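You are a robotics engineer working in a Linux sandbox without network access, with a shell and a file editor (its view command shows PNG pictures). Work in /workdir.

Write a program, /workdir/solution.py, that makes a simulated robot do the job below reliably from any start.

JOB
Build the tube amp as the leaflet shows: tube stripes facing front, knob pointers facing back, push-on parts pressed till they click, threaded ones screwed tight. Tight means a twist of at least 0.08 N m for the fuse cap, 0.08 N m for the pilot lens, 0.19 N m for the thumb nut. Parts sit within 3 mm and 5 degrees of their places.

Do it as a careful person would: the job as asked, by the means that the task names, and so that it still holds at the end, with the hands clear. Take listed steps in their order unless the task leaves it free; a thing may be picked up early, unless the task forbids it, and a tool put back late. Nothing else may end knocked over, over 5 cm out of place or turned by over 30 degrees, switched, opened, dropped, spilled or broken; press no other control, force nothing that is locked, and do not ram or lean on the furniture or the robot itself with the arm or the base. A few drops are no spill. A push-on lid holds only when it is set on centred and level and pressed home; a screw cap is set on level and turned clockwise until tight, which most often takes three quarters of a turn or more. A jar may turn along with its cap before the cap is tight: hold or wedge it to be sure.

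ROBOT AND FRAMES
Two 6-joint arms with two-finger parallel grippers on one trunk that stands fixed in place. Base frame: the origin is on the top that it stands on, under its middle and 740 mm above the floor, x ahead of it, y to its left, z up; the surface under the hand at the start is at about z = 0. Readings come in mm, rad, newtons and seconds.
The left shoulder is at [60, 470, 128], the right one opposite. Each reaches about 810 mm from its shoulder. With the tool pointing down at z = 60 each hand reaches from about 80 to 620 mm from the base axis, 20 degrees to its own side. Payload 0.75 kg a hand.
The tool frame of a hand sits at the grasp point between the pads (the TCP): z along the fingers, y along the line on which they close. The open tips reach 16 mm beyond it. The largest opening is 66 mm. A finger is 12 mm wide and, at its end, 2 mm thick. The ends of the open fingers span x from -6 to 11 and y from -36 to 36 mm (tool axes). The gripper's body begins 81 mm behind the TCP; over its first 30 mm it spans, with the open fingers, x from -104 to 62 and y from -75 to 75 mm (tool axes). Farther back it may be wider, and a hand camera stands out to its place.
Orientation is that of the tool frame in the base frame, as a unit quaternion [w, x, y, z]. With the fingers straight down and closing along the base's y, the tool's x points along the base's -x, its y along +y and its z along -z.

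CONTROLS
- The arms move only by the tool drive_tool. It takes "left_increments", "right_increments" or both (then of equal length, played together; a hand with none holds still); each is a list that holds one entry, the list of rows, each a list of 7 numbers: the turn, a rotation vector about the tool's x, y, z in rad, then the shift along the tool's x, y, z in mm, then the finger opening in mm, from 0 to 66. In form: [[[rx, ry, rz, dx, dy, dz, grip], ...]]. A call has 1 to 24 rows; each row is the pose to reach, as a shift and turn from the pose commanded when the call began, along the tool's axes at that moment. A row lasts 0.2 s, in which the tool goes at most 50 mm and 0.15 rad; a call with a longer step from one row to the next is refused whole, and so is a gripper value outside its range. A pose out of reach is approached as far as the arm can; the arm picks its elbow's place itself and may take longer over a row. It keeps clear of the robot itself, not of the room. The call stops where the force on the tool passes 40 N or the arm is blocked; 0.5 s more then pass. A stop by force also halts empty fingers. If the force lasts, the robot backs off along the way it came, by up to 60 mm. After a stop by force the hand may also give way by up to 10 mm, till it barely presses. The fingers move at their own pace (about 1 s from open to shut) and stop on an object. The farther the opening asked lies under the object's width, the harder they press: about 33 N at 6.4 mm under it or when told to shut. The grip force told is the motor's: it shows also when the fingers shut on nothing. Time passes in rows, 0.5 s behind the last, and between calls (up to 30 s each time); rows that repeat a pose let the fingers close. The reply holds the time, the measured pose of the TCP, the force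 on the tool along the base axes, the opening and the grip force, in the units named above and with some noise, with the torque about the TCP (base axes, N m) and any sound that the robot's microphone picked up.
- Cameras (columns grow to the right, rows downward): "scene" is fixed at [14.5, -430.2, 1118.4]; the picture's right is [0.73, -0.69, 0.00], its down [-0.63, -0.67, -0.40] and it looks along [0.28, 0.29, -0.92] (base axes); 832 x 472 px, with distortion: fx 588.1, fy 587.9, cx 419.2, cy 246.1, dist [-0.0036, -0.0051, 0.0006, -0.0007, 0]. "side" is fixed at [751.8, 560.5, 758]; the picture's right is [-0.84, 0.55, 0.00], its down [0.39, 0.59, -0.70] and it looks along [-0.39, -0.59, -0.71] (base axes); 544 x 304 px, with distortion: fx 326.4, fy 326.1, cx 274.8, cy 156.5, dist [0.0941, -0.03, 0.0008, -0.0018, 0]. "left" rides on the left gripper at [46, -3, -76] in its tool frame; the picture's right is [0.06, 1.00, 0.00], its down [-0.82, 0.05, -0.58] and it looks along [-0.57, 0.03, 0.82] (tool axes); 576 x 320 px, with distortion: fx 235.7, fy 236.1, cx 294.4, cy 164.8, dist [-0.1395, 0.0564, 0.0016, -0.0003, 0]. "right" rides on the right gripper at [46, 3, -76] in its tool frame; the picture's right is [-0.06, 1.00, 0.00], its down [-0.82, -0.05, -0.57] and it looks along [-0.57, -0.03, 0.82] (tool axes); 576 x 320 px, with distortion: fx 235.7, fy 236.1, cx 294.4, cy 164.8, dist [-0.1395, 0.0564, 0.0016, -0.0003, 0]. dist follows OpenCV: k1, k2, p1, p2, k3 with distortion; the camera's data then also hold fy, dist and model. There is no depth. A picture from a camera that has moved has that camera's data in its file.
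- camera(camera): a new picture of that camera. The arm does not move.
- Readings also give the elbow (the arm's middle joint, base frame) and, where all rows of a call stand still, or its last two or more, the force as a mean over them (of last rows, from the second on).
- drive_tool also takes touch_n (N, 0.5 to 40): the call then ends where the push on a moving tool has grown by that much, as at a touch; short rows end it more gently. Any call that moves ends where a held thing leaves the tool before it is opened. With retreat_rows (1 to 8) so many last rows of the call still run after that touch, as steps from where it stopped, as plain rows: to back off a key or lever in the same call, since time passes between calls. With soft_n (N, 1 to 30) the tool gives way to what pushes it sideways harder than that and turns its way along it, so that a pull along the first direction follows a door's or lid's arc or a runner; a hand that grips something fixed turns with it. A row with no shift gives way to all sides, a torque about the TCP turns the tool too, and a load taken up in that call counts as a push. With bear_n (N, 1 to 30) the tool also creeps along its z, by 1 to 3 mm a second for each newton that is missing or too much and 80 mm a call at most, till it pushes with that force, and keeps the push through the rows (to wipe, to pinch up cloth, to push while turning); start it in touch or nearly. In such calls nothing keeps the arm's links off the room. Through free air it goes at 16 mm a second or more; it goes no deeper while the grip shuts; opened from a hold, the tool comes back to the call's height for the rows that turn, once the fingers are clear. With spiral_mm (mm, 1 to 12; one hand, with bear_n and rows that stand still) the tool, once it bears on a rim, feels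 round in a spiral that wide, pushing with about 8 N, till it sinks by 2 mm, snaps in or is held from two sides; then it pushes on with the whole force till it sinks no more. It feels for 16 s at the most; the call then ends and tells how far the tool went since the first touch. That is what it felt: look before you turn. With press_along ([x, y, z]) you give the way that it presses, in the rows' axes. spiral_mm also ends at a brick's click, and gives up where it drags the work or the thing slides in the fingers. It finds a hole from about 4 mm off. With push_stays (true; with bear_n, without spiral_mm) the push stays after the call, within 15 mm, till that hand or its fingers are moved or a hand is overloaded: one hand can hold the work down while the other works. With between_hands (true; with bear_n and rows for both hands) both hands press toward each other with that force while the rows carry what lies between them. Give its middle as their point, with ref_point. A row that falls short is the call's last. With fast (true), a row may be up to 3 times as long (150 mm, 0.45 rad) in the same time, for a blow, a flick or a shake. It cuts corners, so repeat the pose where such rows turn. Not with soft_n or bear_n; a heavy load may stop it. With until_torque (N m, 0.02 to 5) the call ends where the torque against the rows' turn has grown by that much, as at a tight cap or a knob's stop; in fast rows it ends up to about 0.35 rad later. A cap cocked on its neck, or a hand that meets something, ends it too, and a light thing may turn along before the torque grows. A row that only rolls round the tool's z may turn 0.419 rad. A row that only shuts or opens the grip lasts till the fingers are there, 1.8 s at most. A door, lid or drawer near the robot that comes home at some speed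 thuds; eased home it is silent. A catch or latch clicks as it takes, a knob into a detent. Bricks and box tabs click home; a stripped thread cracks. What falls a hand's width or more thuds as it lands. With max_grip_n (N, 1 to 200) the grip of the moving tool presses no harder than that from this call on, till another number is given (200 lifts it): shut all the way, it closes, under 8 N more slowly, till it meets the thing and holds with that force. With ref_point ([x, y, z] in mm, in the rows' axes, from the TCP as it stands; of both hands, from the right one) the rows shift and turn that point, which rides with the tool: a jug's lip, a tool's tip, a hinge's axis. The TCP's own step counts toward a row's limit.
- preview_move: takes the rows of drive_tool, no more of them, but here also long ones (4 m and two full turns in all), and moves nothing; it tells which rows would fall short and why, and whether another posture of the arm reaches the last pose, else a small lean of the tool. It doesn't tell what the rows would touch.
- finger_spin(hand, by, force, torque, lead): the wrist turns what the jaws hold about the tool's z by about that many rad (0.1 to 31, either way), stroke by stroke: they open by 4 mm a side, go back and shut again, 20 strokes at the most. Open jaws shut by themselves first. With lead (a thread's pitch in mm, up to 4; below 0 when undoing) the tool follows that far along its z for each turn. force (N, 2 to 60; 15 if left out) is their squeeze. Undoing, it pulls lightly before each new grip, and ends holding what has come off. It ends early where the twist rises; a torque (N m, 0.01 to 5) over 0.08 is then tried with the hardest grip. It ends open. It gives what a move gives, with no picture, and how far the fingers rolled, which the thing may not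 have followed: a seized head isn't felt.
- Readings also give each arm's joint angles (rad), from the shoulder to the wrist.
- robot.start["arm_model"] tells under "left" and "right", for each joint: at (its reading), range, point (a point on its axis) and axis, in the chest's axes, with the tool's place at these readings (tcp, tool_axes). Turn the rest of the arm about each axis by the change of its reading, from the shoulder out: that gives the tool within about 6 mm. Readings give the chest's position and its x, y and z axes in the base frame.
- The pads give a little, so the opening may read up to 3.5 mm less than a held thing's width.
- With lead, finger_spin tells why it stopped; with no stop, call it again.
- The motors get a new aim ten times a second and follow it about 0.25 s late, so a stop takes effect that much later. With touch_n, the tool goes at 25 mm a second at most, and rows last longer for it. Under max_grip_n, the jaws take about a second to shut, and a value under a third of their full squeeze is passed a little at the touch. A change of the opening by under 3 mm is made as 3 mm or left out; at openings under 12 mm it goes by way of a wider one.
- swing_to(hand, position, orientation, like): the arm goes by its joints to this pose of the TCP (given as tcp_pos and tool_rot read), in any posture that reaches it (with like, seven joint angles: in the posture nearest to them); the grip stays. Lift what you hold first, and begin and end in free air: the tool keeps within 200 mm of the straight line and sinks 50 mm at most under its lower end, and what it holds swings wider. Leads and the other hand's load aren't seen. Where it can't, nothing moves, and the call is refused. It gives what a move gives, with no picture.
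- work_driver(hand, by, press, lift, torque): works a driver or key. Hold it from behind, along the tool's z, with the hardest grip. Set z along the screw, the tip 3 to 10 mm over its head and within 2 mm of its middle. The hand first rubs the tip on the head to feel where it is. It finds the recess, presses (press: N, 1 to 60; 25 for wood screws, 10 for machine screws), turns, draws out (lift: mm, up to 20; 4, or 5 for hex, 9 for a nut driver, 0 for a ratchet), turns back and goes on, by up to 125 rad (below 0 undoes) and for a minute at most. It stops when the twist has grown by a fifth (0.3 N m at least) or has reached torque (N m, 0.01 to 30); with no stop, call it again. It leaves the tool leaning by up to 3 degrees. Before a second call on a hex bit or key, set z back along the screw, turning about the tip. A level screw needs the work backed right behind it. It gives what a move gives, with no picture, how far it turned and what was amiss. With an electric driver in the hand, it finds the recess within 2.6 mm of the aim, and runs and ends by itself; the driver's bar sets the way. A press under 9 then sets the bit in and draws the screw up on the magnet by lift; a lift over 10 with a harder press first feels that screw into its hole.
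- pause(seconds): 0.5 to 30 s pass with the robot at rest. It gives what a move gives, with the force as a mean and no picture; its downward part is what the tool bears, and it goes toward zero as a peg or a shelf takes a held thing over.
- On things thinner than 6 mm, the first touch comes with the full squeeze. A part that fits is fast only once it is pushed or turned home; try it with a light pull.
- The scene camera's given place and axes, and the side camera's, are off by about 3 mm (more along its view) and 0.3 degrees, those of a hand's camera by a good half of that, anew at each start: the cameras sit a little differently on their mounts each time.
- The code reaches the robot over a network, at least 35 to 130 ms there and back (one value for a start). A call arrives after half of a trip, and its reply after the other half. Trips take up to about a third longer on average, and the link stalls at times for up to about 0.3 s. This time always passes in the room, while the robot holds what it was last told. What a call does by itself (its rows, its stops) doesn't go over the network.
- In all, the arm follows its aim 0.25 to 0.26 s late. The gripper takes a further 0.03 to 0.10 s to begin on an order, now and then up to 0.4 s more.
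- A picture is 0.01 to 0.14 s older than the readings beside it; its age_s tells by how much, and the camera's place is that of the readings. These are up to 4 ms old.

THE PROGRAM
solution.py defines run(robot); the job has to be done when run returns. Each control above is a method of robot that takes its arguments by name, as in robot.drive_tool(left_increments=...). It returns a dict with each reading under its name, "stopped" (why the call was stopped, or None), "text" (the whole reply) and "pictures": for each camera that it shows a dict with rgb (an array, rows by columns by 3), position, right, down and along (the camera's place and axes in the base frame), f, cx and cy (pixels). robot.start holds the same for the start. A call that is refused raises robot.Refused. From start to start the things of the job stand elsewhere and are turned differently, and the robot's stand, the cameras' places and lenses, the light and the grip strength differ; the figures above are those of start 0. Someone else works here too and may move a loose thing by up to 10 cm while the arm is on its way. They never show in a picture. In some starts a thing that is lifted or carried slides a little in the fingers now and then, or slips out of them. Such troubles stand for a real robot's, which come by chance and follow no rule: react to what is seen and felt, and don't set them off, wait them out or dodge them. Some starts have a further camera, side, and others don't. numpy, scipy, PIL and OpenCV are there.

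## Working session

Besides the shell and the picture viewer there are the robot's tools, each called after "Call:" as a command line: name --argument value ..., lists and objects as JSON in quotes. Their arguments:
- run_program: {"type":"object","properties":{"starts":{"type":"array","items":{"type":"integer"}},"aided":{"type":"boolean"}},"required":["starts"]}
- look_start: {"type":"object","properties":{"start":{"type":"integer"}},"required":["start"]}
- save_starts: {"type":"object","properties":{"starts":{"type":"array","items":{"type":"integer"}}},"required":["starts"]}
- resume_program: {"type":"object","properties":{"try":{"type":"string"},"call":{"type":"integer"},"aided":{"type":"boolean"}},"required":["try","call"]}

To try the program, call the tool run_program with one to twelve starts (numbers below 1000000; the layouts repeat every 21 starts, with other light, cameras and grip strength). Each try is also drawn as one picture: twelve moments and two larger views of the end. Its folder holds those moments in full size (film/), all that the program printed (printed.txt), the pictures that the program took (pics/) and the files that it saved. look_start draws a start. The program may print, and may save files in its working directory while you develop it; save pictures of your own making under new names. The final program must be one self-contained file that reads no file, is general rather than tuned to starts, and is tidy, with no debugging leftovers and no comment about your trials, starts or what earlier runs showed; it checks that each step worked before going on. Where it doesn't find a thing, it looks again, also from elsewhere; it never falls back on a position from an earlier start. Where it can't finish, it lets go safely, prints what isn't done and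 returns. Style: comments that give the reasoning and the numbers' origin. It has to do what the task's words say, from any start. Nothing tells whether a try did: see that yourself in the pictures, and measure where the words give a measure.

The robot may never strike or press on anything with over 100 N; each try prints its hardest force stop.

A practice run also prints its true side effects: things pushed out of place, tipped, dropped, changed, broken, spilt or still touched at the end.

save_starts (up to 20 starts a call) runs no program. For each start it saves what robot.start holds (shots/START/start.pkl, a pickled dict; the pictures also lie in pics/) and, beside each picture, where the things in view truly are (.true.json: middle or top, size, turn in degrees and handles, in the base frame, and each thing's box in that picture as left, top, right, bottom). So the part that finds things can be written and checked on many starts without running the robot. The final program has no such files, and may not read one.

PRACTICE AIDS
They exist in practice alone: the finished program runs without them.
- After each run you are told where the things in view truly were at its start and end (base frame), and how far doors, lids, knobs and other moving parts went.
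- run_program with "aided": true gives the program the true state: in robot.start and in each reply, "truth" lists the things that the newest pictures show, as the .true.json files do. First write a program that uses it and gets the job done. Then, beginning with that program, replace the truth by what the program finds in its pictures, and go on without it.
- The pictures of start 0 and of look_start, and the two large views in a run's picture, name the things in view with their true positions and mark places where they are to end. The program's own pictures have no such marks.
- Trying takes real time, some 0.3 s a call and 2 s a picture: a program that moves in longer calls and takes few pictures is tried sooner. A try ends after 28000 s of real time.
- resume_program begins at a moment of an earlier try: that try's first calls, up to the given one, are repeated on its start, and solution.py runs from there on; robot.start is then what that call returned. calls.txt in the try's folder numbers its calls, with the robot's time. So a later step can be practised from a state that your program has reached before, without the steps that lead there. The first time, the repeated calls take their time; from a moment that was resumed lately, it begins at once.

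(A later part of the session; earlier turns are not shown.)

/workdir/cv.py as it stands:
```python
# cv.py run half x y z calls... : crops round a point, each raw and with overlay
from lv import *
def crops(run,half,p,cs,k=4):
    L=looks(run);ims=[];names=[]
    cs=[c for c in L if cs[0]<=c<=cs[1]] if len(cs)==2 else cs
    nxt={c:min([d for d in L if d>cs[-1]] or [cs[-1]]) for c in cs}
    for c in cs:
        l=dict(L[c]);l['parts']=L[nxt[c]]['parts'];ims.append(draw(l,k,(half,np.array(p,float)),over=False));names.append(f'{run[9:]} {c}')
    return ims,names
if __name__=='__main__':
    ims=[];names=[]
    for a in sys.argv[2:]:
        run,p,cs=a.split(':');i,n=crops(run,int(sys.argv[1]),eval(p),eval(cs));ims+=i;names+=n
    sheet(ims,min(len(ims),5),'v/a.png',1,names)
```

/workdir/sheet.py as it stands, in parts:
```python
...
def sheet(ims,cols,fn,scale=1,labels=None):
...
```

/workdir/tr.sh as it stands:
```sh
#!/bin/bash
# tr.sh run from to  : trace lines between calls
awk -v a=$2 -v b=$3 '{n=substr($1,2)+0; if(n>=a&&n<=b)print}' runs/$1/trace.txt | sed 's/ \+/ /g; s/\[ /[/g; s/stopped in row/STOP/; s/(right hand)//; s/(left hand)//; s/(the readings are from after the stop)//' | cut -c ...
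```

Call:
run_program --starts '[151,154,155,158,162,163,165,166]' --aided true

```text
start 151: the program ran to its end; ended at 1022 s after 409 calls; force stops 0; side effects: none; picture: runs/038_start151/film.png
truly, at the start (base frame, mm): amp chassis middle [304.0, -70.0, 90.0], turned -85.0 degrees; tube guard middle [343.0, -455.0, 24.0], turned 1.0 degrees; small tube middle [233.0, 313.0, 38.0], turned -92.0 degrees; tube shield middle [361.0, 307.0, 39.0], turned -92.0 degrees; small tube middle [231.0, 251.0, 38.0], turned -92.0 degrees; tube shield middle [376.0, 247.0, 23.0], turned 32.0 degrees; small tube middle [228.0, 189.0, 38.0], turned -92.0 degrees; tube shield middle [356.0, 183.0, 39.0], turned -92.0 degrees; power tube middle [295.0, 248.0, 56.0], turned -67.0 degrees; power tube middle [292.0, 186.0, 56.0], turned -127.0 degrees; rectifier tube middle [306.0, 463.0, 15.0], turned 103.0 degrees; filter capacitor middle [415.0, 327.0, 22.0], turned 141.0 degrees; filter capacitor middle [421.0, 212.0, 46.0], turned -92.0 degrees; amp knob middle [246.0, -329.0, 17.0], turned -139.0 degrees; amp knob middle [306.0, -327.0, 17.0], turned -59.0 degrees; amp knob middle [366.0, -326.0, 17.0], turned -19.0 degrees
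truly, at the end (base frame, mm): amp chassis middle [304.0, -70.0, 90.0], turned -85.0 degrees; tube guard middle [344.0, -456.0, 24.0], turned 1.0 degrees; small tube middle [233.0, 313.0, 38.0], turned -92.0 degrees; tube shield middle [361.0, 307.0, 39.0], turned -92.0 degrees; small tube middle [231.0, 251.0, 38.0], turned -92.0 degrees; tube shield middle [376.0, 247.0, 23.0], turned 32.0 degrees; small tube middle [228.0, 189.0, 38.0], turned -92.0 degrees; tube shield middle [356.0, 183.0, 39.0], turned -92.0 degrees; power tube middle [295.0, 248.0, 56.0], turned -67.0 degrees; power tube middle [292.0, 186.0, 56.0], turned -127.0 degrees; rectifier tube middle [306.0, 463.0, 15.0], turned 103.0 degrees; filter capacitor middle [415.0, 327.0, 22.0], turned 141.0 degrees; filter capacitor middle [421.0, 212.0, 46.0], turned -92.0 degrees; amp knob middle [247.0, -329.0, 17.0], turned -139.0 degrees; amp knob middle [307.0, -328.0, 17.0], turned -59.0 degrees; amp knob middle [367.0, -327.0, 17.0], turned -19.0 degrees
[275] Trouble: the fingers find no room at the pilot lens.
[284] Trouble: the fingers find no room at the pilot lens.
[301] Trouble: the fingers find no room at the pilot lens.
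[315] Trouble: the fingers find no room at the pilot lens.
[326] Trouble: the fingers find no room at the pilot lens.
[385] Trouble: the pilot lens does not go into its place.
[406] Trouble: the fingers find no room at the pilot lens.
[406] GAVE UP seat 1
['0@228'] 2 cpu 127 wall 1132

start 154: the program ran to its end; ended at 3095 s after 1431 calls; force stops 0; side effects: none; picture: runs/038_start154/film.png
truly, at the start (base frame, mm): amp chassis middle [341.0, -55.0, 90.0], turned 179.0 degrees; tube guard middle [340.0, -455.0, 24.0], turned 0.0 degrees; small tube middle [230.0, 309.0, 38.0], turned -90.0 degrees; tube shield middle [424.0, 266.0, 23.0], turned -159.0 degrees; small tube middle [229.0, 247.0, 38.0], turned -90.0 degrees; tube shield middle [376.0, 227.0, 23.0], turned 26.0 degrees; small tube middle [229.0, 185.0, 38.0], turned -90.0 degrees; tube shield middle [368.0, 163.0, 23.0], turned 45.0 degrees; power tube middle [293.0, 246.0, 56.0], turned -65.0 degrees; power tube middle [293.0, 184.0, 56.0], turned -125.0 degrees; rectifier tube middle [294.0, 308.0, 52.0], turned -75.0 degrees; filter capacitor middle [437.0, 170.0, 22.0], turned 64.0 degrees; filter capacitor middle [421.0, 214.0, 46.0], turned -90.0 degrees; amp knob middle [258.0, -329.0, 17.0], turned -21.0 degrees; amp knob middle [305.0, -327.0, 17.0], turned -60.0 degrees; amp knob middle [365.0, -327.0, 17.0], turned -20.0 degrees
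truly, at the end (base frame, mm): amp chassis middle [341.0, -55.0, 90.0], turned 179.0 degrees; tube guard middle [341.0, -55.0, 164.0], turned -1.0 degrees; small tube middle [400.0, 4.0, 86.0], turned -105.0 degrees; tube shield middle [446.0, 3.0, 87.0], turned -5.0 degrees; small tube middle [446.0, 3.0, 86.0], turned -158.0 degrees; tube shield middle [354.0, 5.0, 87.0], turned 132.0 degrees; small tube middle [354.0, 5.0, 86.0], turned 143.0 degrees; tube shield middle [400.0, 4.0, 87.0], turned 160.0 degrees; power tube middle [399.0, -56.0, 103.0], turned 178.0 degrees; power tube middle [341.0, -55.0, 103.0], turned 179.0 degrees; rectifier tube middle [283.0, -54.0, 99.0], turned 179.0 degrees; filter capacitor middle [368.0, -130.0, 94.0], turned -147.0 degrees; filter capacitor middle [310.0, -128.0, 94.0], turned -68.0 degrees; amp knob middle [269.0, 19.0, 68.0], turned 179.0 degrees; amp knob middle [230.0, 19.0, 68.0], turned 179.0 degrees; amp knob middle [308.0, 18.0, 68.0], turned 179.0 degrees
[337] Trouble: a pilot lens is not where it seemed to be.
[1269] Trouble: the right arm was stopped on its way: stopped in row 6 (right hand): the held thing left the tool; the commanded pose is now the measured one
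['18@1429'] 20 cpu 294 wall 3477

start 155: the program ran to its end; ended at 2573 s after 1184 calls; force stops 1, the hardest at 40 N; side effects: none; picture: runs/038_start155/film.png
truly, at the start (base frame, mm): amp chassis middle [307.0, -80.0, 90.0], turned -84.0 degrees; tube guard middle [351.0, -466.0, 24.0], turned 2.0 degrees; small tube middle [244.0, 307.0, 38.0], turned -90.0 degrees; tube shield middle [440.0, 323.0, 23.0], turned -79.0 degrees; small tube middle [244.0, 245.0, 38.0], turned -90.0 degrees; tube shield middle [379.0, 288.0, 23.0], turned -47.0 degrees; small tube middle [244.0, 183.0, 38.0], turned -90.0 degrees; tube shield middle [426.0, 161.0, 23.0], turned 75.0 degrees; power tube middle [308.0, 245.0, 56.0], turned -65.0 degrees; power tube middle [308.0, 183.0, 56.0], turned -125.0 degrees; rectifier tube middle [308.0, 307.0, 52.0], turned -75.0 degrees; filter capacitor middle [494.0, 151.0, 14.0], turned 9.0 degrees; filter capacitor middle [457.0, 236.0, 22.0], turned -95.0 degrees; amp knob middle [251.0, -342.0, 17.0], turned -138.0 degrees; amp knob middle [311.0, -339.0, 17.0], turned -58.0 degrees; amp knob middle [371.0, -337.0, 17.0], turned -18.0 degrees
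truly, at the end (base frame, mm): amp chassis middle [306.0, -80.0, 90.0], turned -84.0 degrees; tube guard middle [306.0, -80.0, 164.0], turned 96.0 degrees; small tube middle [236.0, 17.0, 86.0], turned -28.0 degrees; tube shield middle [236.0, 17.0, 87.0], turned 135.0 degrees; small tube middle [245.0, -74.0, 86.0], turned 160.0 degrees; tube shield middle [241.0, -28.0, 87.0], turned -114.0 degrees; small tube middle [241.0, -28.0, 86.0], turned -88.0 degrees; tube shield middle [245.0, -74.0, 87.0], turned 180.0 degrees; power tube middle [301.0, -22.0, 103.0], turned -84.0 degrees; power tube middle [306.0, -80.0, 103.0], turned -84.0 degrees; rectifier tube middle [312.0, -138.0, 99.0], turned -85.0 degrees; filter capacitor middle [377.0, -44.0, 94.0], turned 67.0 degrees; filter capacitor middle [383.0, -102.0, 94.0], turned 42.0 degrees; amp knob middle [238.0, -121.0, 68.0], turned -84.0 degrees; amp knob middle [246.0, -199.0, 68.0], turned -84.0 degrees; amp knob middle [242.0, -160.0, 68.0], turned -84.0 degrees
[248] Trouble: a pilot lens is not where it seemed to be.
['18@1181'] 20 cpu 251 wall 2847

start 158: the program ran to its end; ended at 2754 s after 1355 calls; force stops 2, the hardest at 41 N; side effects: none; picture: runs/038_start158/film.png
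truly, at the start (base frame, mm): amp chassis middle [313.0, -23.0, 90.0], turned -179.0 degrees; tube guard middle [341.0, -462.0, 24.0], turned 2.0 degrees; small tube middle [240.0, 314.0, 38.0], turned -92.0 degrees; tube shield middle [452.0, 339.0, 23.0], turned -82.0 degrees; small tube middle [237.0, 252.0, 38.0], turned -92.0 degrees; tube shield middle [395.0, 337.0, 23.0], turned 166.0 degrees; small tube middle [235.0, 191.0, 38.0], turned -92.0 degrees; tube shield middle [382.0, 236.0, 23.0], turned 91.0 degrees; power tube middle [301.0, 250.0, 56.0], turned -67.0 degrees; power tube middle [299.0, 188.0, 56.0], turned -127.0 degrees; rectifier tube middle [304.0, 312.0, 52.0], turned -77.0 degrees; filter capacitor middle [442.0, 165.0, 22.0], turned 81.0 degrees; filter capacitor middle [441.0, 255.0, 22.0], turned 150.0 degrees; amp knob middle [241.0, -337.0, 17.0], turned -138.0 degrees; amp knob middle [301.0, -335.0, 17.0], turned -58.0 degrees; amp knob middle [361.0, -333.0, 17.0], turned -18.0 degrees
truly, at the end (base frame, mm): amp chassis middle [313.0, -23.0, 90.0], turned -178.0 degrees; tube guard middle [313.0, -23.0, 164.0], turned 1.0 degrees; small tube middle [324.0, 38.0, 86.0], turned -114.0 degrees; tube shield middle [416.0, 40.0, 87.0], turned 82.0 degrees; small tube middle [370.0, 39.0, 86.0], turned -27.0 degrees; tube shield middle [370.0, 39.0, 87.0], turned 108.0 degrees; small tube middle [416.0, 40.0, 86.0], turned -158.0 degrees; tube shield middle [324.0, 38.0, 87.0], turned 116.0 degrees; power tube middle [371.0, -21.0, 103.0], turned -179.0 degrees; power tube middle [313.0, -23.0, 103.0], turned 180.0 degrees; rectifier tube middle [255.0, -24.0, 99.0], turned -179.0 degrees; filter capacitor middle [344.0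, -96.0, 94.0], turned 172.0 degrees; filter capacitor middle [286.0, -97.0, 94.0], turned 86.0 degrees; amp knob middle [238.0, 47.0, 68.0], turned -176.0 degrees; amp knob middle [199.0, 46.0, 68.0], turned -178.0 degrees; amp knob middle [277.0, 48.0, 68.0], turned 179.0 degrees
[475] Trouble: the knob faces the wrong way.
[916] Trouble: the rectifier faces the wrong way.
['18@1353'] 20 cpu 263 wall 3160

start 162: the program ran to its end; ended at 2997 s after 1402 calls; force stops 1, the hardest at 43 N; side effects: none; picture: runs/038_start162/film.png
truly, at the start (base frame, mm): amp chassis middle [305.0, -60.0, 90.0], turned 0.0 degrees; tube guard middle [340.0, -455.0, 24.0], turned 0.0 degrees; small tube middle [240.0, 307.0, 38.0], turned -90.0 degrees; tube shield middle [432.0, 158.0, 23.0], turned -75.0 degrees; small tube middle [240.0, 245.0, 38.0], turned -90.0 degrees; tube shield middle [368.0, 244.0, 39.0], turned -90.0 degrees; small tube middle [240.0, 183.0, 38.0], turned -90.0 degrees; tube shield middle [368.0, 182.0, 39.0], turned -90.0 degrees; power tube middle [304.0, 244.0, 56.0], turned -65.0 degrees; power tube middle [304.0, 182.0, 56.0], turned -125.0 degrees; rectifier tube middle [304.0, 306.0, 52.0], turned -75.0 degrees; filter capacitor middle [358.0, 324.0, 22.0], turned -32.0 degrees; filter capacitor middle [432.0, 213.0, 46.0], turned -90.0 degrees; amp knob middle [245.0, -327.0, 17.0], turned -140.0 degrees; amp knob middle [305.0, -327.0, 17.0], turned -60.0 degrees; amp knob middle [365.0, -327.0, 17.0], turned -20.0 degrees
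truly, at the end (base frame, mm): amp chassis middle [305.0, -60.0, 90.0], turned 0.0 degrees; tube guard middle [306.0, -60.0, 164.0], turned 180.0 degrees; small tube middle [293.0, -120.0, 86.0], turned -168.0 degrees; tube shield middle [293.0, -120.0, 87.0], turned 102.0 degrees; small tube middle [201.0, -120.0, 86.0], turned -146.0 degrees; tube shield middle [201.0, -120.0, 87.0], turned -1.0 degrees; small tube middle [247.0, -120.0, 86.0], turned 30.0 degrees; tube shield middle [247.0, -120.0, 87.0], turned -155.0 degrees; power tube middle [247.0, -60.0, 103.0], turned 0.0 degrees; power tube middle [305.0, -60.0, 103.0], turned -1.0 degrees; rectifier tube middle [363.0, -61.0, 99.0], turned -1.0 degrees; filter capacitor middle [334.0, 14.0, 94.0], turned 49.0 degrees; filter capacitor middle [276.0, 14.0, 94.0], turned -128.0 degrees; amp knob middle [339.0, -132.0, 68.0], turned -1.0 degrees; amp knob middle [378.0, -133.0, 68.0], turned 0.0 degrees; amp knob middle [417.0, -133.0, 68.0], turned -1.0 degrees
[152] Trouble: a fuse cap is not where it seemed to be.
[727] Trouble: the shield has levered another part out.
['18@1400'] 20 cpu 263 wall 3430

start 163: the program ran to its end; ended at 2677 s after 1214 calls; force stops 0; side effects: none; picture: runs/038_start163/film.png
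truly, at the start (base frame, mm): amp chassis middle [268.0, -47.0, 90.0], turned 7.0 degrees; tube guard middle [340.0, -455.0, 24.0], turned 0.0 degrees; small tube middle [244.0, 307.0, 38.0], turned -90.0 degrees; tube shield middle [368.0, 317.0, 23.0], turned -79.0 degrees; small tube middle [244.0, 245.0, 38.0], turned -90.0 degrees; tube shield middle [372.0, 245.0, 39.0], turned -90.0 degrees; small tube middle [244.0, 183.0, 38.0], turned -90.0 degrees; tube shield middle [449.0, 186.0, 23.0], turned -129.0 degrees; power tube middle [308.0, 245.0, 56.0], turned -65.0 degrees; power tube middle [308.0, 183.0, 56.0], turned -125.0 degrees; rectifier tube middle [308.0, 307.0, 52.0], turned -75.0 degrees; filter capacitor middle [463.0, 330.0, 22.0], turned -82.0 degrees; filter capacitor middle [433.0, 244.0, 22.0], turned -51.0 degrees; amp knob middle [244.0, -314.0, 17.0], turned 150.0 degrees; amp knob middle [305.0, -327.0, 17.0], turned -60.0 degrees; amp knob middle [365.0, -327.0, 17.0], turned -20.0 degrees
truly, at the end (base frame, mm): amp chassis middle [268.0, -47.0, 90.0], turned 7.0 degrees; tube guard middle [267.0, -47.0, 164.0], turned -173.0 degrees; small tube middle [262.0, -108.0, 86.0], turned 119.0 degrees; tube shield middle [262.0, -108.0, 87.0], turned 113.0 degrees; small tube middle [217.0, -113.0, 86.0], turned -118.0 degrees; tube shield middle [217.0, -113.0, 87.0], turned 49.0 degrees; small tube middle [171.0, -118.0, 86.0], turned 12.0 degrees; tube shield middle [171.0, -118.0, 87.0], turned 38.0 degrees; power tube middle [210.0, -54.0, 103.0], turned 7.0 degrees; power tube middle [268.0, -47.0, 103.0], turned 6.0 degrees; rectifier tube middle [325.0, -40.0, 99.0], turned 5.0 degrees; filter capacitor middle [230.0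, 23.0, 94.0], turned 75.0 degrees; filter capacitor middle [288.0, 30.0, 94.0], turned 125.0 degrees; amp knob middle [310.0, -115.0, 68.0], turned 7.0 degrees; amp knob middle [348.0, -110.0, 68.0], turned 7.0 degrees; amp knob middle [387.0, -106.0, 68.0], turned 6.0 degrees
['18@1212'] 20 cpu 237 wall 3076

start 165: the program ran to its end; ended at 2657 s after 1215 calls; force stops 0; side effects: none; picture: runs/038_start165/film.png
truly, at the start (base frame, mm): amp chassis middle [320.0, -77.0, 90.0], turned -90.0 degrees; tube guard middle [350.0, -460.0, 24.0], turned -3.0 degrees; small tube middle [244.0, 307.0, 38.0], turned -90.0 degrees; tube shield middle [446.0, 325.0, 23.0], turned -175.0 degrees; small tube middle [244.0, 245.0, 38.0], turned -90.0 degrees; tube shield middle [438.0, 123.0, 15.0], turned -105.0 degrees; small tube middle [244.0, 183.0, 38.0], turned -90.0 degrees; tube shield middle [386.0, 179.0, 23.0], turned -93.0 degrees; power tube middle [308.0, 245.0, 56.0], turned -65.0 degrees; power tube middle [308.0, 183.0, 56.0], turned -125.0 degrees; rectifier tube middle [308.0, 307.0, 52.0], turned -75.0 degrees; filter capacitor middle [400.0, 335.0, 22.0], turned 33.0 degrees; filter capacitor middle [365.0, 279.0, 22.0], turned 120.0 degrees; amp knob middle [261.0, -328.0, 17.0], turned -143.0 degrees; amp knob middle [321.0, -331.0, 17.0], turned -63.0 degrees; amp knob middle [381.0, -334.0, 17.0], turned -23.0 degrees
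truly, at the end (base frame, mm): amp chassis middle [320.0, -77.0, 90.0], turned -90.0 degrees; tube guard middle [319.0, -76.0, 164.0], turned -90.0 degrees; small tube middle [260.0, -65.0, 86.0], turned -120.0 degrees; tube shield middle [260.0, -19.0, 87.0], turned -148.0 degrees; small tube middle [260.0, 27.0, 86.0], turned -156.0 degrees; tube shield middle [260.0, -65.0, 87.0], turned -103.0 degrees; small tube middle [260.0, -19.0, 86.0], turned -178.0 degrees; tube shield middle [260.0, 27.0, 87.0], turned -9.0 degrees; power tube middle [320.0, -77.0, 103.0], turned -91.0 degrees; power tube middle [320.0, -19.0, 103.0], turned -90.0 degrees; rectifier tube middle [320.0, -135.0, 99.0], turned -90.0 degrees; filter capacitor middle [394.0, -48.0, 94.0], turned 126.0 degrees; filter capacitor middle [394.0, -106.0, 94.0], turned -40.0 degrees; amp knob middle [248.0, -189.0, 68.0], turned -89.0 degrees; amp knob middle [248.0, -111.0, 68.0], turned -88.0 degrees; amp knob middle [248.0, -150.0, 68.0], turned -90.0 degrees
[635] Trouble: the shield does not show under the hand.
[647] Trouble: a shield is not where it seemed to be.
['18@1213'] 20 cpu 270 wall 2965

start 166: the program ran to its end; ended at 2899 s after 1329 calls; force stops 1, the hardest at 43 N; side effects: none; picture: runs/038_start166/film.png
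truly, at the start (base frame, mm): amp chassis middle [285.0, -42.0, 90.0], turned -7.0 degrees; tube guard middle [341.0, -447.0, 24.0], turned -1.0 degrees; small tube middle [244.0, 307.0, 38.0], turned -90.0 degrees; tube shield middle [378.0, 341.0, 23.0], turned 91.0 degrees; small tube middle [244.0, 245.0, 38.0], turned -90.0 degrees; tube shield middle [443.0, 329.0, 23.0], turned -128.0 degrees; small tube middle [244.0, 183.0, 38.0], turned -90.0 degrees; tube shield middle [398.0, 147.0, 23.0], turned 55.0 degrees; power tube middle [308.0, 245.0, 56.0], turned -65.0 degrees; power tube middle [308.0, 183.0, 56.0], turned -125.0 degrees; rectifier tube middle [308.0, 307.0, 52.0], turned -75.0 degrees; filter capacitor middle [391.0, 238.0, 22.0], turned -50.0 degrees; filter capacitor middle [158.0, 359.0, 14.0], turned -4.0 degrees; amp knob middle [248.0, -318.0, 17.0], turned -141.0 degrees; amp knob middle [308.0, -319.0, 17.0], turned -61.0 degrees; amp knob middle [368.0, -320.0, 17.0], turned -21.0 degrees
truly, at the end (base frame, mm): amp chassis middle [285.0, -42.0, 90.0], turned -6.0 degrees; tube guard middle [285.0, -43.0, 164.0], turned 174.0 degrees; small tube middle [267.0, -100.0, 86.0], turned 137.0 degrees; tube shield middle [175.0, -90.0, 87.0], turned 149.0 degrees; small tube middle [221.0, -95.0, 86.0], turned 129.0 degrees; tube shield middle [221.0, -95.0, 87.0], turned 55.0 degrees; small tube middle [176.0, -90.0, 86.0], turned -109.0 degrees; tube shield middle [267.0, -100.0, 87.0], turned 170.0 degrees; power tube middle [285.0, -42.0, 103.0], turned -7.0 degrees; power tube middle [228.0, -36.0, 103.0], turned -7.0 degrees; rectifier tube middle [343.0, -49.0, 99.0], turned -7.0 degrees; filter capacitor middle [265.0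, 35.0, 94.0], turned 4.0 degrees; filter capacitor middle [323.0, 28.0, 94.0], turned -4.0 degrees; amp knob middle [311.0, -118.0, 68.0], turned -7.0 degrees; amp knob middle [389.0, -126.0, 68.0], turned -7.0 degrees; amp knob middle [350.0, -122.0, 68.0], turned -6.0 degrees
[634] Trouble: the shield has levered another part out.
[754] Trouble: the left arm was stopped: stopped in row 5 (left hand): the force on the tool passed its limit at 43 N (the readings are from after the stop)
['18@1327'] 20 cpu 253 wall 3509
```

```bash
cd /workdir; ./tr.sh 038_start151 130 410 190 | grep -E "INSPECT|EXAMINE|PLAN|SEAT|PRINT|FIND|SET_IN|SIGHT|PRESS" | tail -75
```

```text
[189] PLAN_STROKE left cost 0.6 tilt 15 stroke 5.2
[193] SIGHT True 0.87 moved [-2.7 -1.4 -0. 1. -0.8 -0.2] rel[0.5 0.7 2.7] tilt1.9 yaw-60 
[202] PLAN_STROKE left cost 0.6 tilt 15 stroke 5.4
[206] SIGHT True 0.76 moved [-1.7 1.8 0. -0.7 -0.5 -0.4] rel[0.2 -0.2 1.8] tilt1.1 yaw-0 
[215] PLAN_STROKE left cost 0.6 tilt 15 stroke 5.2
[219] SIGHT True 0.90 moved [-2.2 1.8 0. -0.5 -0.8 0.5] rel[0.2 0.1 0.4] tilt1.5 yaw50 
[228] SIGHT True 0.87 moved [-0.1 0.9 0.3 0.3 -0.5 -0.4] rel[0.2 0.1 1.4] tilt0.2 yaw-29 
[228] CHECK_SEATED 1.4 rel[0.2 0.1 1.4] tilt0.2 yaw-29 
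[228] SEAT 1 pilot lens
[234] EXAMINE pilot lens v2 [108, 8, 100]
[237] EXAMINE pilot lens v3 [106, 6, 100]
[239] EXAMINE pilot lens v4 [109, 6, 100]
[242] EXAMINE pilot lens v5 [109, 6, 100]
[242] INSPECT pilot lens@[408. -405. 20.] ax[-76. -65. -0.] 
[242] PLAN_PUSH pilot lens@[408. -405. 20.] ax[-76. -65. -0.] right tilt 24 at [387.2 -405.8 33.1] push [13.6 11.8 0. ]
[256] EXAMINE pilot lens v2 [85, 1, 100]
[258] EXAMINE pilot lens v3 [92, 0, 100]
[263] EXAMINE pilot lens v4 [107, 14, 100]
[265] EXAMINE pilot lens v5 [106, 14, 100]
[265] INSPECT pilot lens@[419. -404. 13.] ax[-49. -32. 81.] 
[265] PLAN_PUSH pilot lens@[419. -404. 13.] ax[-49. -32. 81.] right tilt 17 at [399.1 -393.9 31. ] push [61.6 -13.4 0. ]
[275] EXAMINE pilot lens v2 [127, 10, 100]
[275] INSPECT pilot lens@[489. -407. 14.] ax[-7. 62. 78.] 
[275] PLAN_PUSH TROUBLE the fingers find no room at the pilot lens
[275] PRINT Trouble: the fingers find no room at the pilot lens.
[278] SEAT 1 pilot lens
[282] EXAMINE pilot lens v2 [109, 1, 100]
[284] EXAMINE pilot lens v3 [135, 13, 100]
[284] INSPECT pilot lens@[489. -407. 14.] ax[-7. 60. 80.] 
[284] PLAN_PUSH TROUBLE the fingers find no room at the pilot lens
[284] PRINT Trouble: the fingers find no room at the pilot lens.
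[287] SEAT 1 pilot lens
[292] EXAMINE pilot lens v2 [131, 5, 100]
[294] EXAMINE pilot lens v3 [120, 0, 100]
[297] EXAMINE pilot lens v4 [102, 0, 100]
[301] EXAMINE pilot lens v5 [100, 5, 100]
[301] INSPECT pilot lens@[489. -402. 10.] ax[1. -86. 52.] 
[301] PLAN_PUSH TROUBLE the fingers find no room at the pilot lens
[301] PRINT Trouble: the fingers find no room at the pilot lens.
[303] SEAT 1 pilot lens
[307] EXAMINE pilot lens v2 [79, 5, 100]
[309] EXAMINE pilot lens v3 [104, 1, 100]
[312] EXAMINE pilot lens v4 [110, 2, 100]
[315] EXAMINE pilot lens v5 [100, 6, 100]
[315] INSPECT pilot lens@[490. -411. 5.] ax[22. -35. -91.] 
[315] PLAN_PUSH TROUBLE the fingers find no room at the pilot lens
[315] PRINT Trouble: the fingers find no room at the pilot lens.
[318] SEAT 1 pilot lens
[324] EXAMINE pilot lens v2 [119, 3, 100]
[326] EXAMINE pilot lens v3 [117, 9, 100]
[326] INSPECT pilot lens@[490. -407. 11.] ax[-13. 58. 80.] 
[326] PLAN_PUSH TROUBLE the fingers find no room at the pilot lens
[326] PRINT Trouble: the fingers find no room at the pilot lens.
[328] SEAT 1 pilot lens
[333] EXAMINE pilot lens v2 [117, 7, 100]
[333] INSPECT pilot lens@[489. -403. 19.] ax[-74. -22. 63.] 
[333] PLAN pilot lens right cost 1.7 tilt 21/30 at [-1.2 -0.4 14.7] to seat stroke 2.1
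[335] SIGHT True 0.62 moved [-4.9 -0.7 -6.3 -6. -9.5 1.6] 
[345] SIGHT True 0.58 moved [-3.4 3.4 -0. 0.8 -0.4 -2.9] 
[347] SIGHT True 0.59 moved [-1.5 1.1 0. 1.1 -0.2 -2.3] 
[358] SIGHT True 0.50 moved [-2.7 2.8 0. -1. -0.7 0.7] 
[367] SIGHT True 0.62 moved [-0.7 2. -0.1 0.2 -1.3 1.2] 
[378] SIGHT True 0.61 moved [-0.4 -1. 0. -0. -0.5 0.9] 
[385] SET_IN TROUBLE the pilot lens does not go into its place
[385] PRINT Trouble: the pilot lens does not go into its place.
[391] SIGHT True 0.67 moved [0.9 -3.4 -0.2 -4.5 -1.3 5. ] 
[393] SET_IN rel[0.7 0.5 -0.4] tilt0.2 yaw-0
[397] SEAT 1 pilot lens
[401] EXAMINE pilot lens v2 [101, 2, 100]
[404] EXAMINE pilot lens v3 [104, 6, 100]
[406] EXAMINE pilot lens v4 [131, 16, 100]
[406] INSPECT pilot lens@[490. -408. 14.] ax[-15. 67. 73.] 
[406] PLAN_PUSH TROUBLE the fingers find no room at the pilot lens
[406] PRINT Trouble: the fingers find no room at the pilot lens.
[406] PRINT GAVE UP seat 1
```

```bash
cd /workdir && python3 - <<'EOF'
from cv import *
ims,n=crops('038_start151',55,(408,-405,15),(230,242));i2,n2=crops('038_start151',55,(419,-404,15),(250,265));i3,n3=crops('038_start151',55,(489,-407,12),(270,290))
sheet(ims+i2+i3,5,'v/a.png',0.62,n+n2+n3)
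EOF
```

```text
(no output)
```

View /workdir/v/a.png

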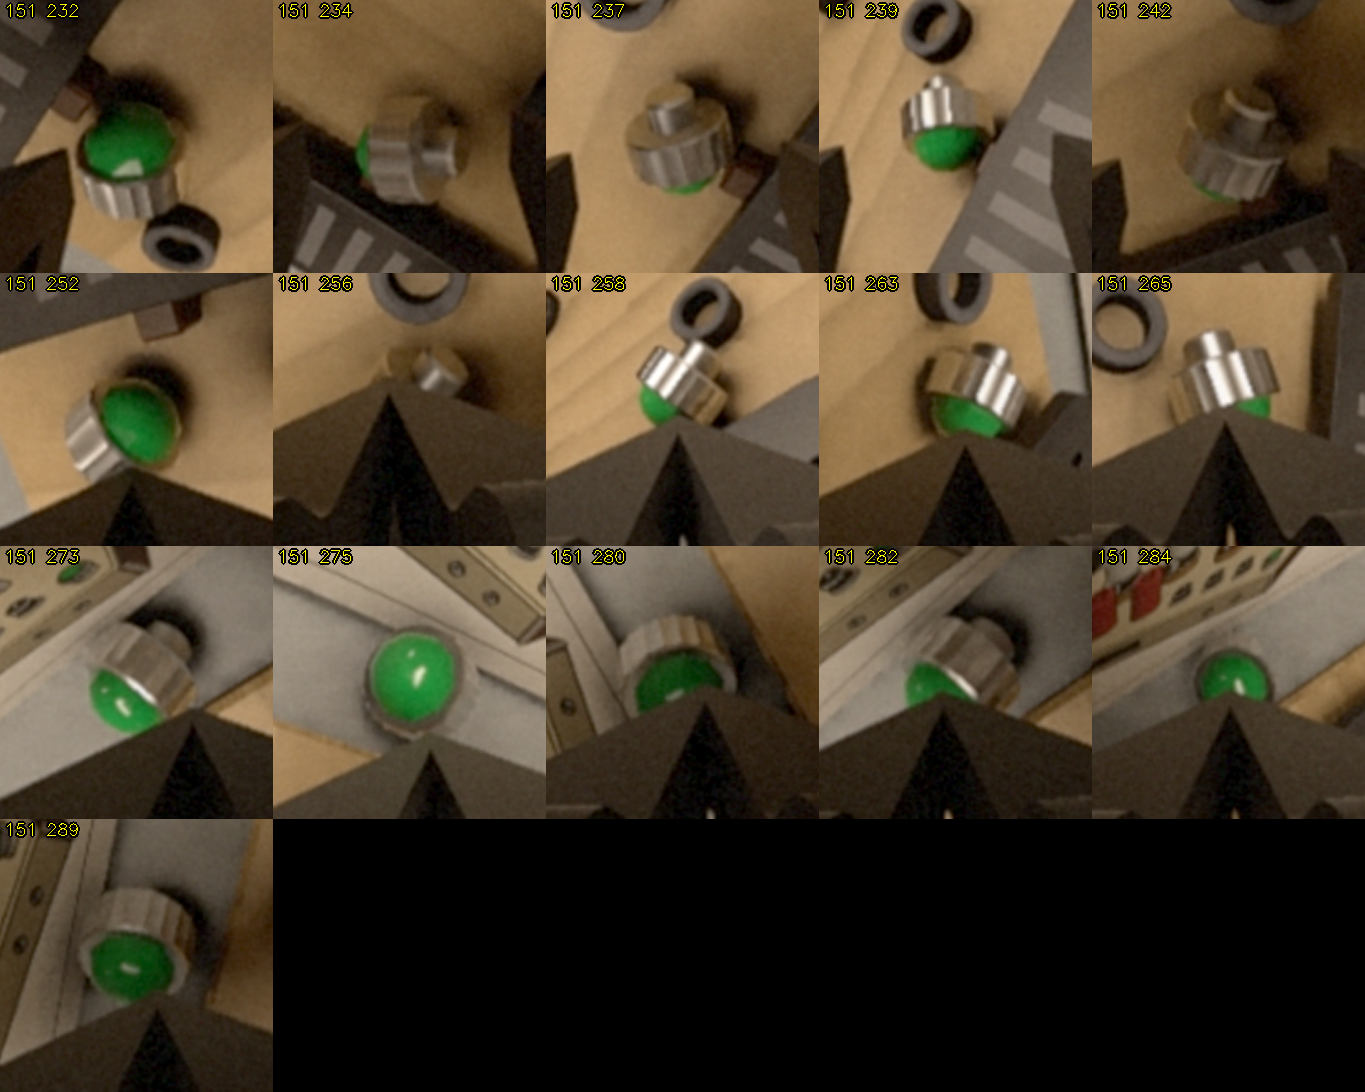

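```bash
cd /workdir && P="INSPECT|EXAMINE|PLAN|SEAT|PRINT|FIND|SET_IN|SIGHT|PRESS|READ_MARK"; for a in "154 125 150" "154 290 375" "155 120 145" "155 232 290" ; do echo "== $a"; ./tr.sh 038_start$a 150 | grep -E "$P"; done
```

```text
== 154 125 150
[131] FIND_PARTS missing [] guard@[347. -456. 27.] ax[0. 0. 100.] rectifier@[299. 307. 66.] ax[-2. -1. 100.] pilot lens@[383. -376. 16.] ax[-5. -2. -1
[136] EXAMINE pilot lens v2 [69, 7, 100]
[139] EXAMINE pilot lens v3 [67, 3, 100]
[139] EXAMINE fuse cap v3 [127, 15, 100]
[139] INSPECT TROUBLE the pilot lens@[384. -376. 17.] ax[-5. -26. -96.] 
[139] SEAT 0 fuse cap
[144] EXAMINE fuse cap v2 [126, 17, 100]
[144] INSPECT fuse cap@[384. -376. 20.] ax[-98. 20. 0.] 
[144] PLAN fuse cap right cost 7.4 tilt 30/60 at [-2.2 -0.1 29.2] to seat stroke 0.2
[148] EXAMINE knob v2 [144, 15, 77]
[148] INSPECT knob@[372. -328. 19.] ax[0. 0. 100.] TRUE-est [-1.6 1.2 0.3] tilt 0/0 yaw 1
[148] PLAN fuse cap right cost 7.3 tilt 30/60 at [-2.2 -0.1 29.2] to seat stroke 0.2
== 154 290 375
[291] SIGHT True 0.82 moved [1. -1.7 -0. 1.9 0.2 0.1] rel[-1.3 -0. 0.6] tilt1.1 yaw9 
[299] PLAN_STROKE left cost 1.9 tilt 30 stroke 1.6
[302] SIGHT True 0.76 moved [-1.8 0.4 -0. 0.8 -1.4 0.5] rel[-0.8 0.5 0.3] tilt0.3 yaw-81 
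[311] PLAN_STROKE left cost 1.9 tilt 30 stroke 1.6
[314] SIGHT True 0.85 moved [1.1 -1.3 0. 1.7 0.2 -0.1] rel[-1.2 -0. 0.1] tilt1.0 yaw-171 
[322] SIGHT True 0.88 moved [-1.5 0. 0. 0.7 -1.1 0.6] rel[-0.1 0.1 1.4] tilt0.1 yaw-179 
[322] CHECK_SEATED 1.4 rel[-0.1 0.1 1.4] tilt0.1 yaw-179 
[322] SEAT 1 pilot lens
[329] EXAMINE pilot lens v2 [87, 10, 100]
[333] EXAMINE pilot lens v3 [100, 21, 100]
[335] EXAMINE pilot lens v4 [97, 12, 100]
[337] EXAMINE pilot lens v5 [93, 14, 100]
[337] INSPECT TROUBLE the pilot lens@[505. -398. 10.] ax[63. -15. -76.] 
[337] PRINT Trouble: a pilot lens is not where it seemed to be.
[350] FIND_PARTS missing [] pilot lens@[436. -381. 21.] ax[-20. -13. -97.]
[355] EXAMINE pilot lens v2 [74, 8, 100]
[358] EXAMINE pilot lens v3 [61, 2, 100]
[358] INSPECT TROUBLE the pilot lens@[432. -377. 17.] ax[23. -31. -92.] 
[358] FIND_PARTS missing [] pilot lens@[501. -398. 13.] ax[4. 8. -100.]
[363] EXAMINE pilot lens v2 [108, 16, 100]
[366] EXAMINE pilot lens v3 [112, 15, 100]
[366] INSPECT pilot lens@[505. -398. 10.] ax[63. -14. -77.] 
[366] SEAT 1 pilot lens
[370] EXAMINE pilot lens v2 [100, 11, 100]
[373] EXAMINE pilot lens v3 [104, 19, 100]
== 155 120 145
[134] FIND_PARTS missing [] guard@[347. -463. 29.] ax[0. -1. 100.] rectifier@[311. 311. 66.] ax[-0. -4. 100.] pilot lens@[383. -406. 16.] ax[-0. -14. 
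[139] EXAMINE pilot lens v2 [66, 6, 100]
[141] EXAMINE pilot lens v3 [72, 10, 100]
[141] EXAMINE fuse cap v3 [127, 19, 100]
[141] INSPECT TROUBLE the pilot lens@[385. -408. 17.] ax[4. -18. -98.] 
[141] SEAT 0 fuse cap
== 155 232 290
[237] SIGHT True 0.87 moved [1.5 1.1 -0.1 0.3 0. -1.4] rel[0. 0.1 2.1] tilt0.1 yaw134 
[237] CHECK_SEATED 2.1 rel[0. 0.1 2.1] tilt0.1 yaw134 
[237] SEAT 1 pilot lens
[244] EXAMINE pilot lens v2 [49, 11, 100]
[248] EXAMINE pilot lens v3 [48, 4, 100]
[248] INSPECT TROUBLE the pilot lens@[420. -345. 32.] ax[50. 37. -78.] 
[248] PRINT Trouble: a pilot lens is not where it seemed to be.
[261] FIND_PARTS missing [] pilot lens@[431. -383. 22.] ax[42. -46. -78.]
[266] EXAMINE pilot lens v2 [78, 9, 100]
[271] EXAMINE pilot lens v3 [72, 6, 100]
[271] INSPECT TROUBLE the pilot lens@[430. -384. 20.] ax[62. -48. -62.] 
[271] FIND_PARTS missing [] pilot lens@[491. -312. 6.] ax[55. -32. -77.]
[276] EXAMINE pilot lens v2 [92, 8, 100]
[278] EXAMINE pilot lens v3 [87, 8, 100]
[281] EXAMINE pilot lens v4 [108, 6, 100]
[284] EXAMINE pilot lens v5 [108, 11, 100]
[284] INSPECT pilot lens@[497. -312. 12.] ax[100. 8. 0.] 
[284] SEAT 1 pilot lens
[288] EXAMINE pilot lens v2 [85, 12, 100]
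```

```bash
cd /workdir && P="INSPECT|MATCH|PLAN|SEAT|PRINT|FIND|SET_IN|SIGHT|PRESS|READ_MARK|heard|STOP"; for a in "158 440 512" "158 885 952" ; do echo "== $a"; ./tr.sh 038_start$a 165 | grep -E "$P"; done; grep -h READ_MARK runs/038*/trace.txt | awk '{print $3, $NF}' | tr '\n' ';'
```

```text
== 158 440 512
[444] MATCH v2 0.88 0.80
[444] INSPECT knob@[305. -330. 19.] ax[0. -0. 100.] TRUE-est [-2.8 1.2 0.4] tilt 0/0 yaw -0
[444] PLAN knob right cost 0.0 tilt 0/0 at [0. -0. 14.5] to seat stroke 0.5
[446] SIGHT True 0.96 moved [-1.2 -0.5 0.2 0.1 -0.6 0.5] TRUE-est [-2.9 1.3 0.3] tilt 0/1 yaw -0
[454] SIGHT True 0.92 moved [2.4 0.9 -3.1 -0.2 1.4 -1.8] TRUE-est [1.1 2.8 0.7] tilt 1/1 yaw -5
[456] SIGHT True 0.92 moved [3. 3.3 -1.6 0.5 0.1 -3.2] TRUE-est [1.2 1.9 1.3] tilt 1/3 yaw -5
[461] SET_IN rel[0.3 -0.2 0.4] tilt0.3 yaw-0
[463] r push_on>press 5 t1016 p[108.9 -68.8 81.7] w20.8 F[3. 13. 24.1] Tz0.00/-0.01 heard: snap
[464] PRESS True rel[-0.3 0.1 -1. ] tilt0.2 yaw0
[467] SIGHT True 0.97 moved [-1.1 0.6 -5.4 -0.1 0.1 0.2] rel[-0. -0.1 -0. ] tilt0.3 yaw-4 TRUE-est [0.4 1.8 0. ] tilt 0/0 yaw -1
[467] CHECK_SEATED -0.0 rel[-0. -0.1 -0. ] tilt0.3 yaw-4 TRUE-est [0.4 1.8 0. ] tilt 0/0 yaw -1
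[472] MATCH v1 0.83 0.68 rel[0.1 -0.1 -0.4] tilt0.3 yaw-6
[475] MATCH v2 0.81 0.77 rel[0.1 0.1 -0.6] tilt0.3 yaw-6
[475] READ_MARK -5.8 rel[0.1 0.1 -0.6] tilt0.3 yaw-6 TRUE-est [0.4 2. 0.6] tilt 0/0 yaw 1
[475] PRINT Trouble: the knob faces the wrong way.
[483] MATCH v2 0.88 0.80
[483] INSPECT knob@[199. 50. 69.] ax[-0. -0. 100.] TRUE-est [0.6 2.1 0.5] tilt 0/0 yaw -1
[483] SEAT 4 knob
[488] MATCH v2 0.74 0.76
[488] INSPECT knob@[199. 50. 70.] ax[-0. -0. 100.] TRUE-est [0.4 2.1 0.3] tilt 0/0 yaw 1
[488] PLAN knob left cost 0.0 tilt 0/0 at [0. -0. 11.5] to seat stroke 0.3
[492] SIGHT True 0.96 moved [-2.5 -1.3 -0. 0.3 -0.3 0.7] TRUE-est [0.2 2.1 0.2] tilt 0/2 yaw 1
[496] l pick>move_to 5 t1096 p[111.8 -71.4 96.3] w20.8 F[0.4 1.6 -6.1] Tz-0.02/0.01 heard: pop
[498] SIGHT True 0.95 moved [-4.5 -5.9 -0.7 5. -3. -2.6] TRUE-est [0.5 2.2 1.4] tilt 0/0 yaw -0
[501] SIGHT True 0.94 moved [-0.1 -0.1 0.4 0.4 -0.1 -0.2] TRUE-est [1. 2.7 1.5] tilt 0/0 yaw -1
[504] SET_IN rel[-0.5 0.7 -0.1] tilt0.2 yaw0
[507] l push_on>press 5 t1110 p[111.2 -70.2 73.8] w20.8 F[0.4 -3.9 28.7] Tz-0.01/0.01 heard: snap
[508] PRESS True rel[-0.5 1. -1.3] tilt0.2 yaw0
[511] SIGHT True 0.96 moved [-2.1 -1.4 -0.7 0.2 -0.3 0.6] rel[-0. 0.1 0.2] tilt0.6 yaw-0 TRUE-est [0.4 1.9 -0.2] tilt 0/1 yaw 0
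[511] CHECK_SEATED 0.2 rel[-0. 0.1 0.2] tilt0.6 yaw-0 TRUE-est [0.4 1.9 -0.2] tilt 0/1 yaw 0
== 158 885 952
[890] SIGHT True 0.63 moved [-0.1 -0.6 0. -0.4 0.8 0.5] TRUE-est [-0.3 2.2 1.3] tilt 0/1 yaw -1
[892] SIGHT True 0.60 moved [-0. 0.1 0. 0.3 0.3 -0.8] TRUE-est [-0.8 2.6 0.6] tilt 1/1 yaw 3
[898] SET_IN rel[-0.2 0.5 3.2] tilt0.4 yaw0
[902] l push_on>press 4 t1859 p[57.4 0.5 119.5] w27.1 F[-1. 1. 2.8] Tz0.02/-0.03 STOP 3 : the force on the tool passed its limit at 40 N 
[903] l push_on>press 5 t1860 p[57.7 1.3 118. ] w27.3 F[-0.2 -2.9 -1.8] Tz-0.08/0.25 heard: snap | STOP 5 : the force on the tool passed its limit at 41 N 
[904] PRESS True rel[-0.5 1.8 -1.5] tilt0.8 yaw1
[907] SIGHT True 0.64 moved [-0.1 2.7 1.3 -0.9 -0.3 -3.2] rel[0.2 -0.2 -0.9] tilt0.9 yaw1 TRUE-est [-0.3 2.2 0.4] tilt 0/1 yaw 4
[907] CHECK_SEATED -0.9 rel[0.2 -0.2 -0.9] tilt0.9 yaw1 TRUE-est [-0.3 2.2 0.4] tilt 0/1 yaw 4
[912] MATCH v1 0.77 0.00 rel[0.3 0.1 -0. ] tilt0.2 yaw-0
[916] MATCH v2 0.75 0.65 rel[0.3 -0.2 -0.3] tilt0.1 yaw6
[916] READ_MARK 5.9 rel[0.3 -0.2 -0.3] tilt0.1 yaw6 TRUE-est [0.1 1.8 -0.2] tilt 0/0 yaw -1
[916] PRINT Trouble: the rectifier faces the wrong way.
[926] MATCH v2 0.70 0.68
[928] MATCH v3 0.77 0.74
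[928] INSPECT rectifier@[257. -22. 111.] ax[0. 0. 100.] TRUE-est [-1.1 3.9 1.8] tilt 0/0 yaw -0
[928] SEAT 15 rectifier
[934] MATCH v2 0.77 0.64
[936] MATCH v3 0.77 0.63
[938] MATCH v4 0.77 0.63
[938] INSPECT rectifier@[257. -20. 113.] ax[0. -0. 100.] TRUE-est [-0.6 1.7 -0. ] tilt 0/0 yaw -1
[938] PLAN rectifier right cost 0.2 tilt 15/15 at [0.6 -0.1 41.6] to seat stroke 0.2
[943] SIGHT True 0.63 moved [-0.5 -5.2 0.1 7.7 -0.9 1.1] TRUE-est [-0.2 2.2 -0. ] tilt 0/0 yaw -1
[951] r pick>move_to 5 t1979 p[59.3 0.5 130.9] w30.4 F[0.6 -0.6 -6.5] Tz-0.02/-0.03 heard: pop
0.2 -0;0.1 -0;0.0 -0;None -2;0.6 -1;0.6 -1;0.6 -1;-0.1 0;0.2 -0;0.6 -1;0.2 -0;-1.1 0;-2.8 -0;1.9 0;-5.8 1;-1.7 2;None -1;None -2;5.9 -1;None -2;-1.9 1;-0.5 1;-0.8 -0;1.1 -1;2.2 -3;-0.3 -1;0.8 -1;-0.2 0;-0.4 -1;1.3 -1;-0.0 -1;-1.2 -1;2.2 -0;-0.4 0;1.6 -1;0.2 -0;-1.0 0;-0.2 0;-0.4 -1;0.3 -0;-0.2 -1;-0.9 -0;0.1 -1;-1.3 0;
```

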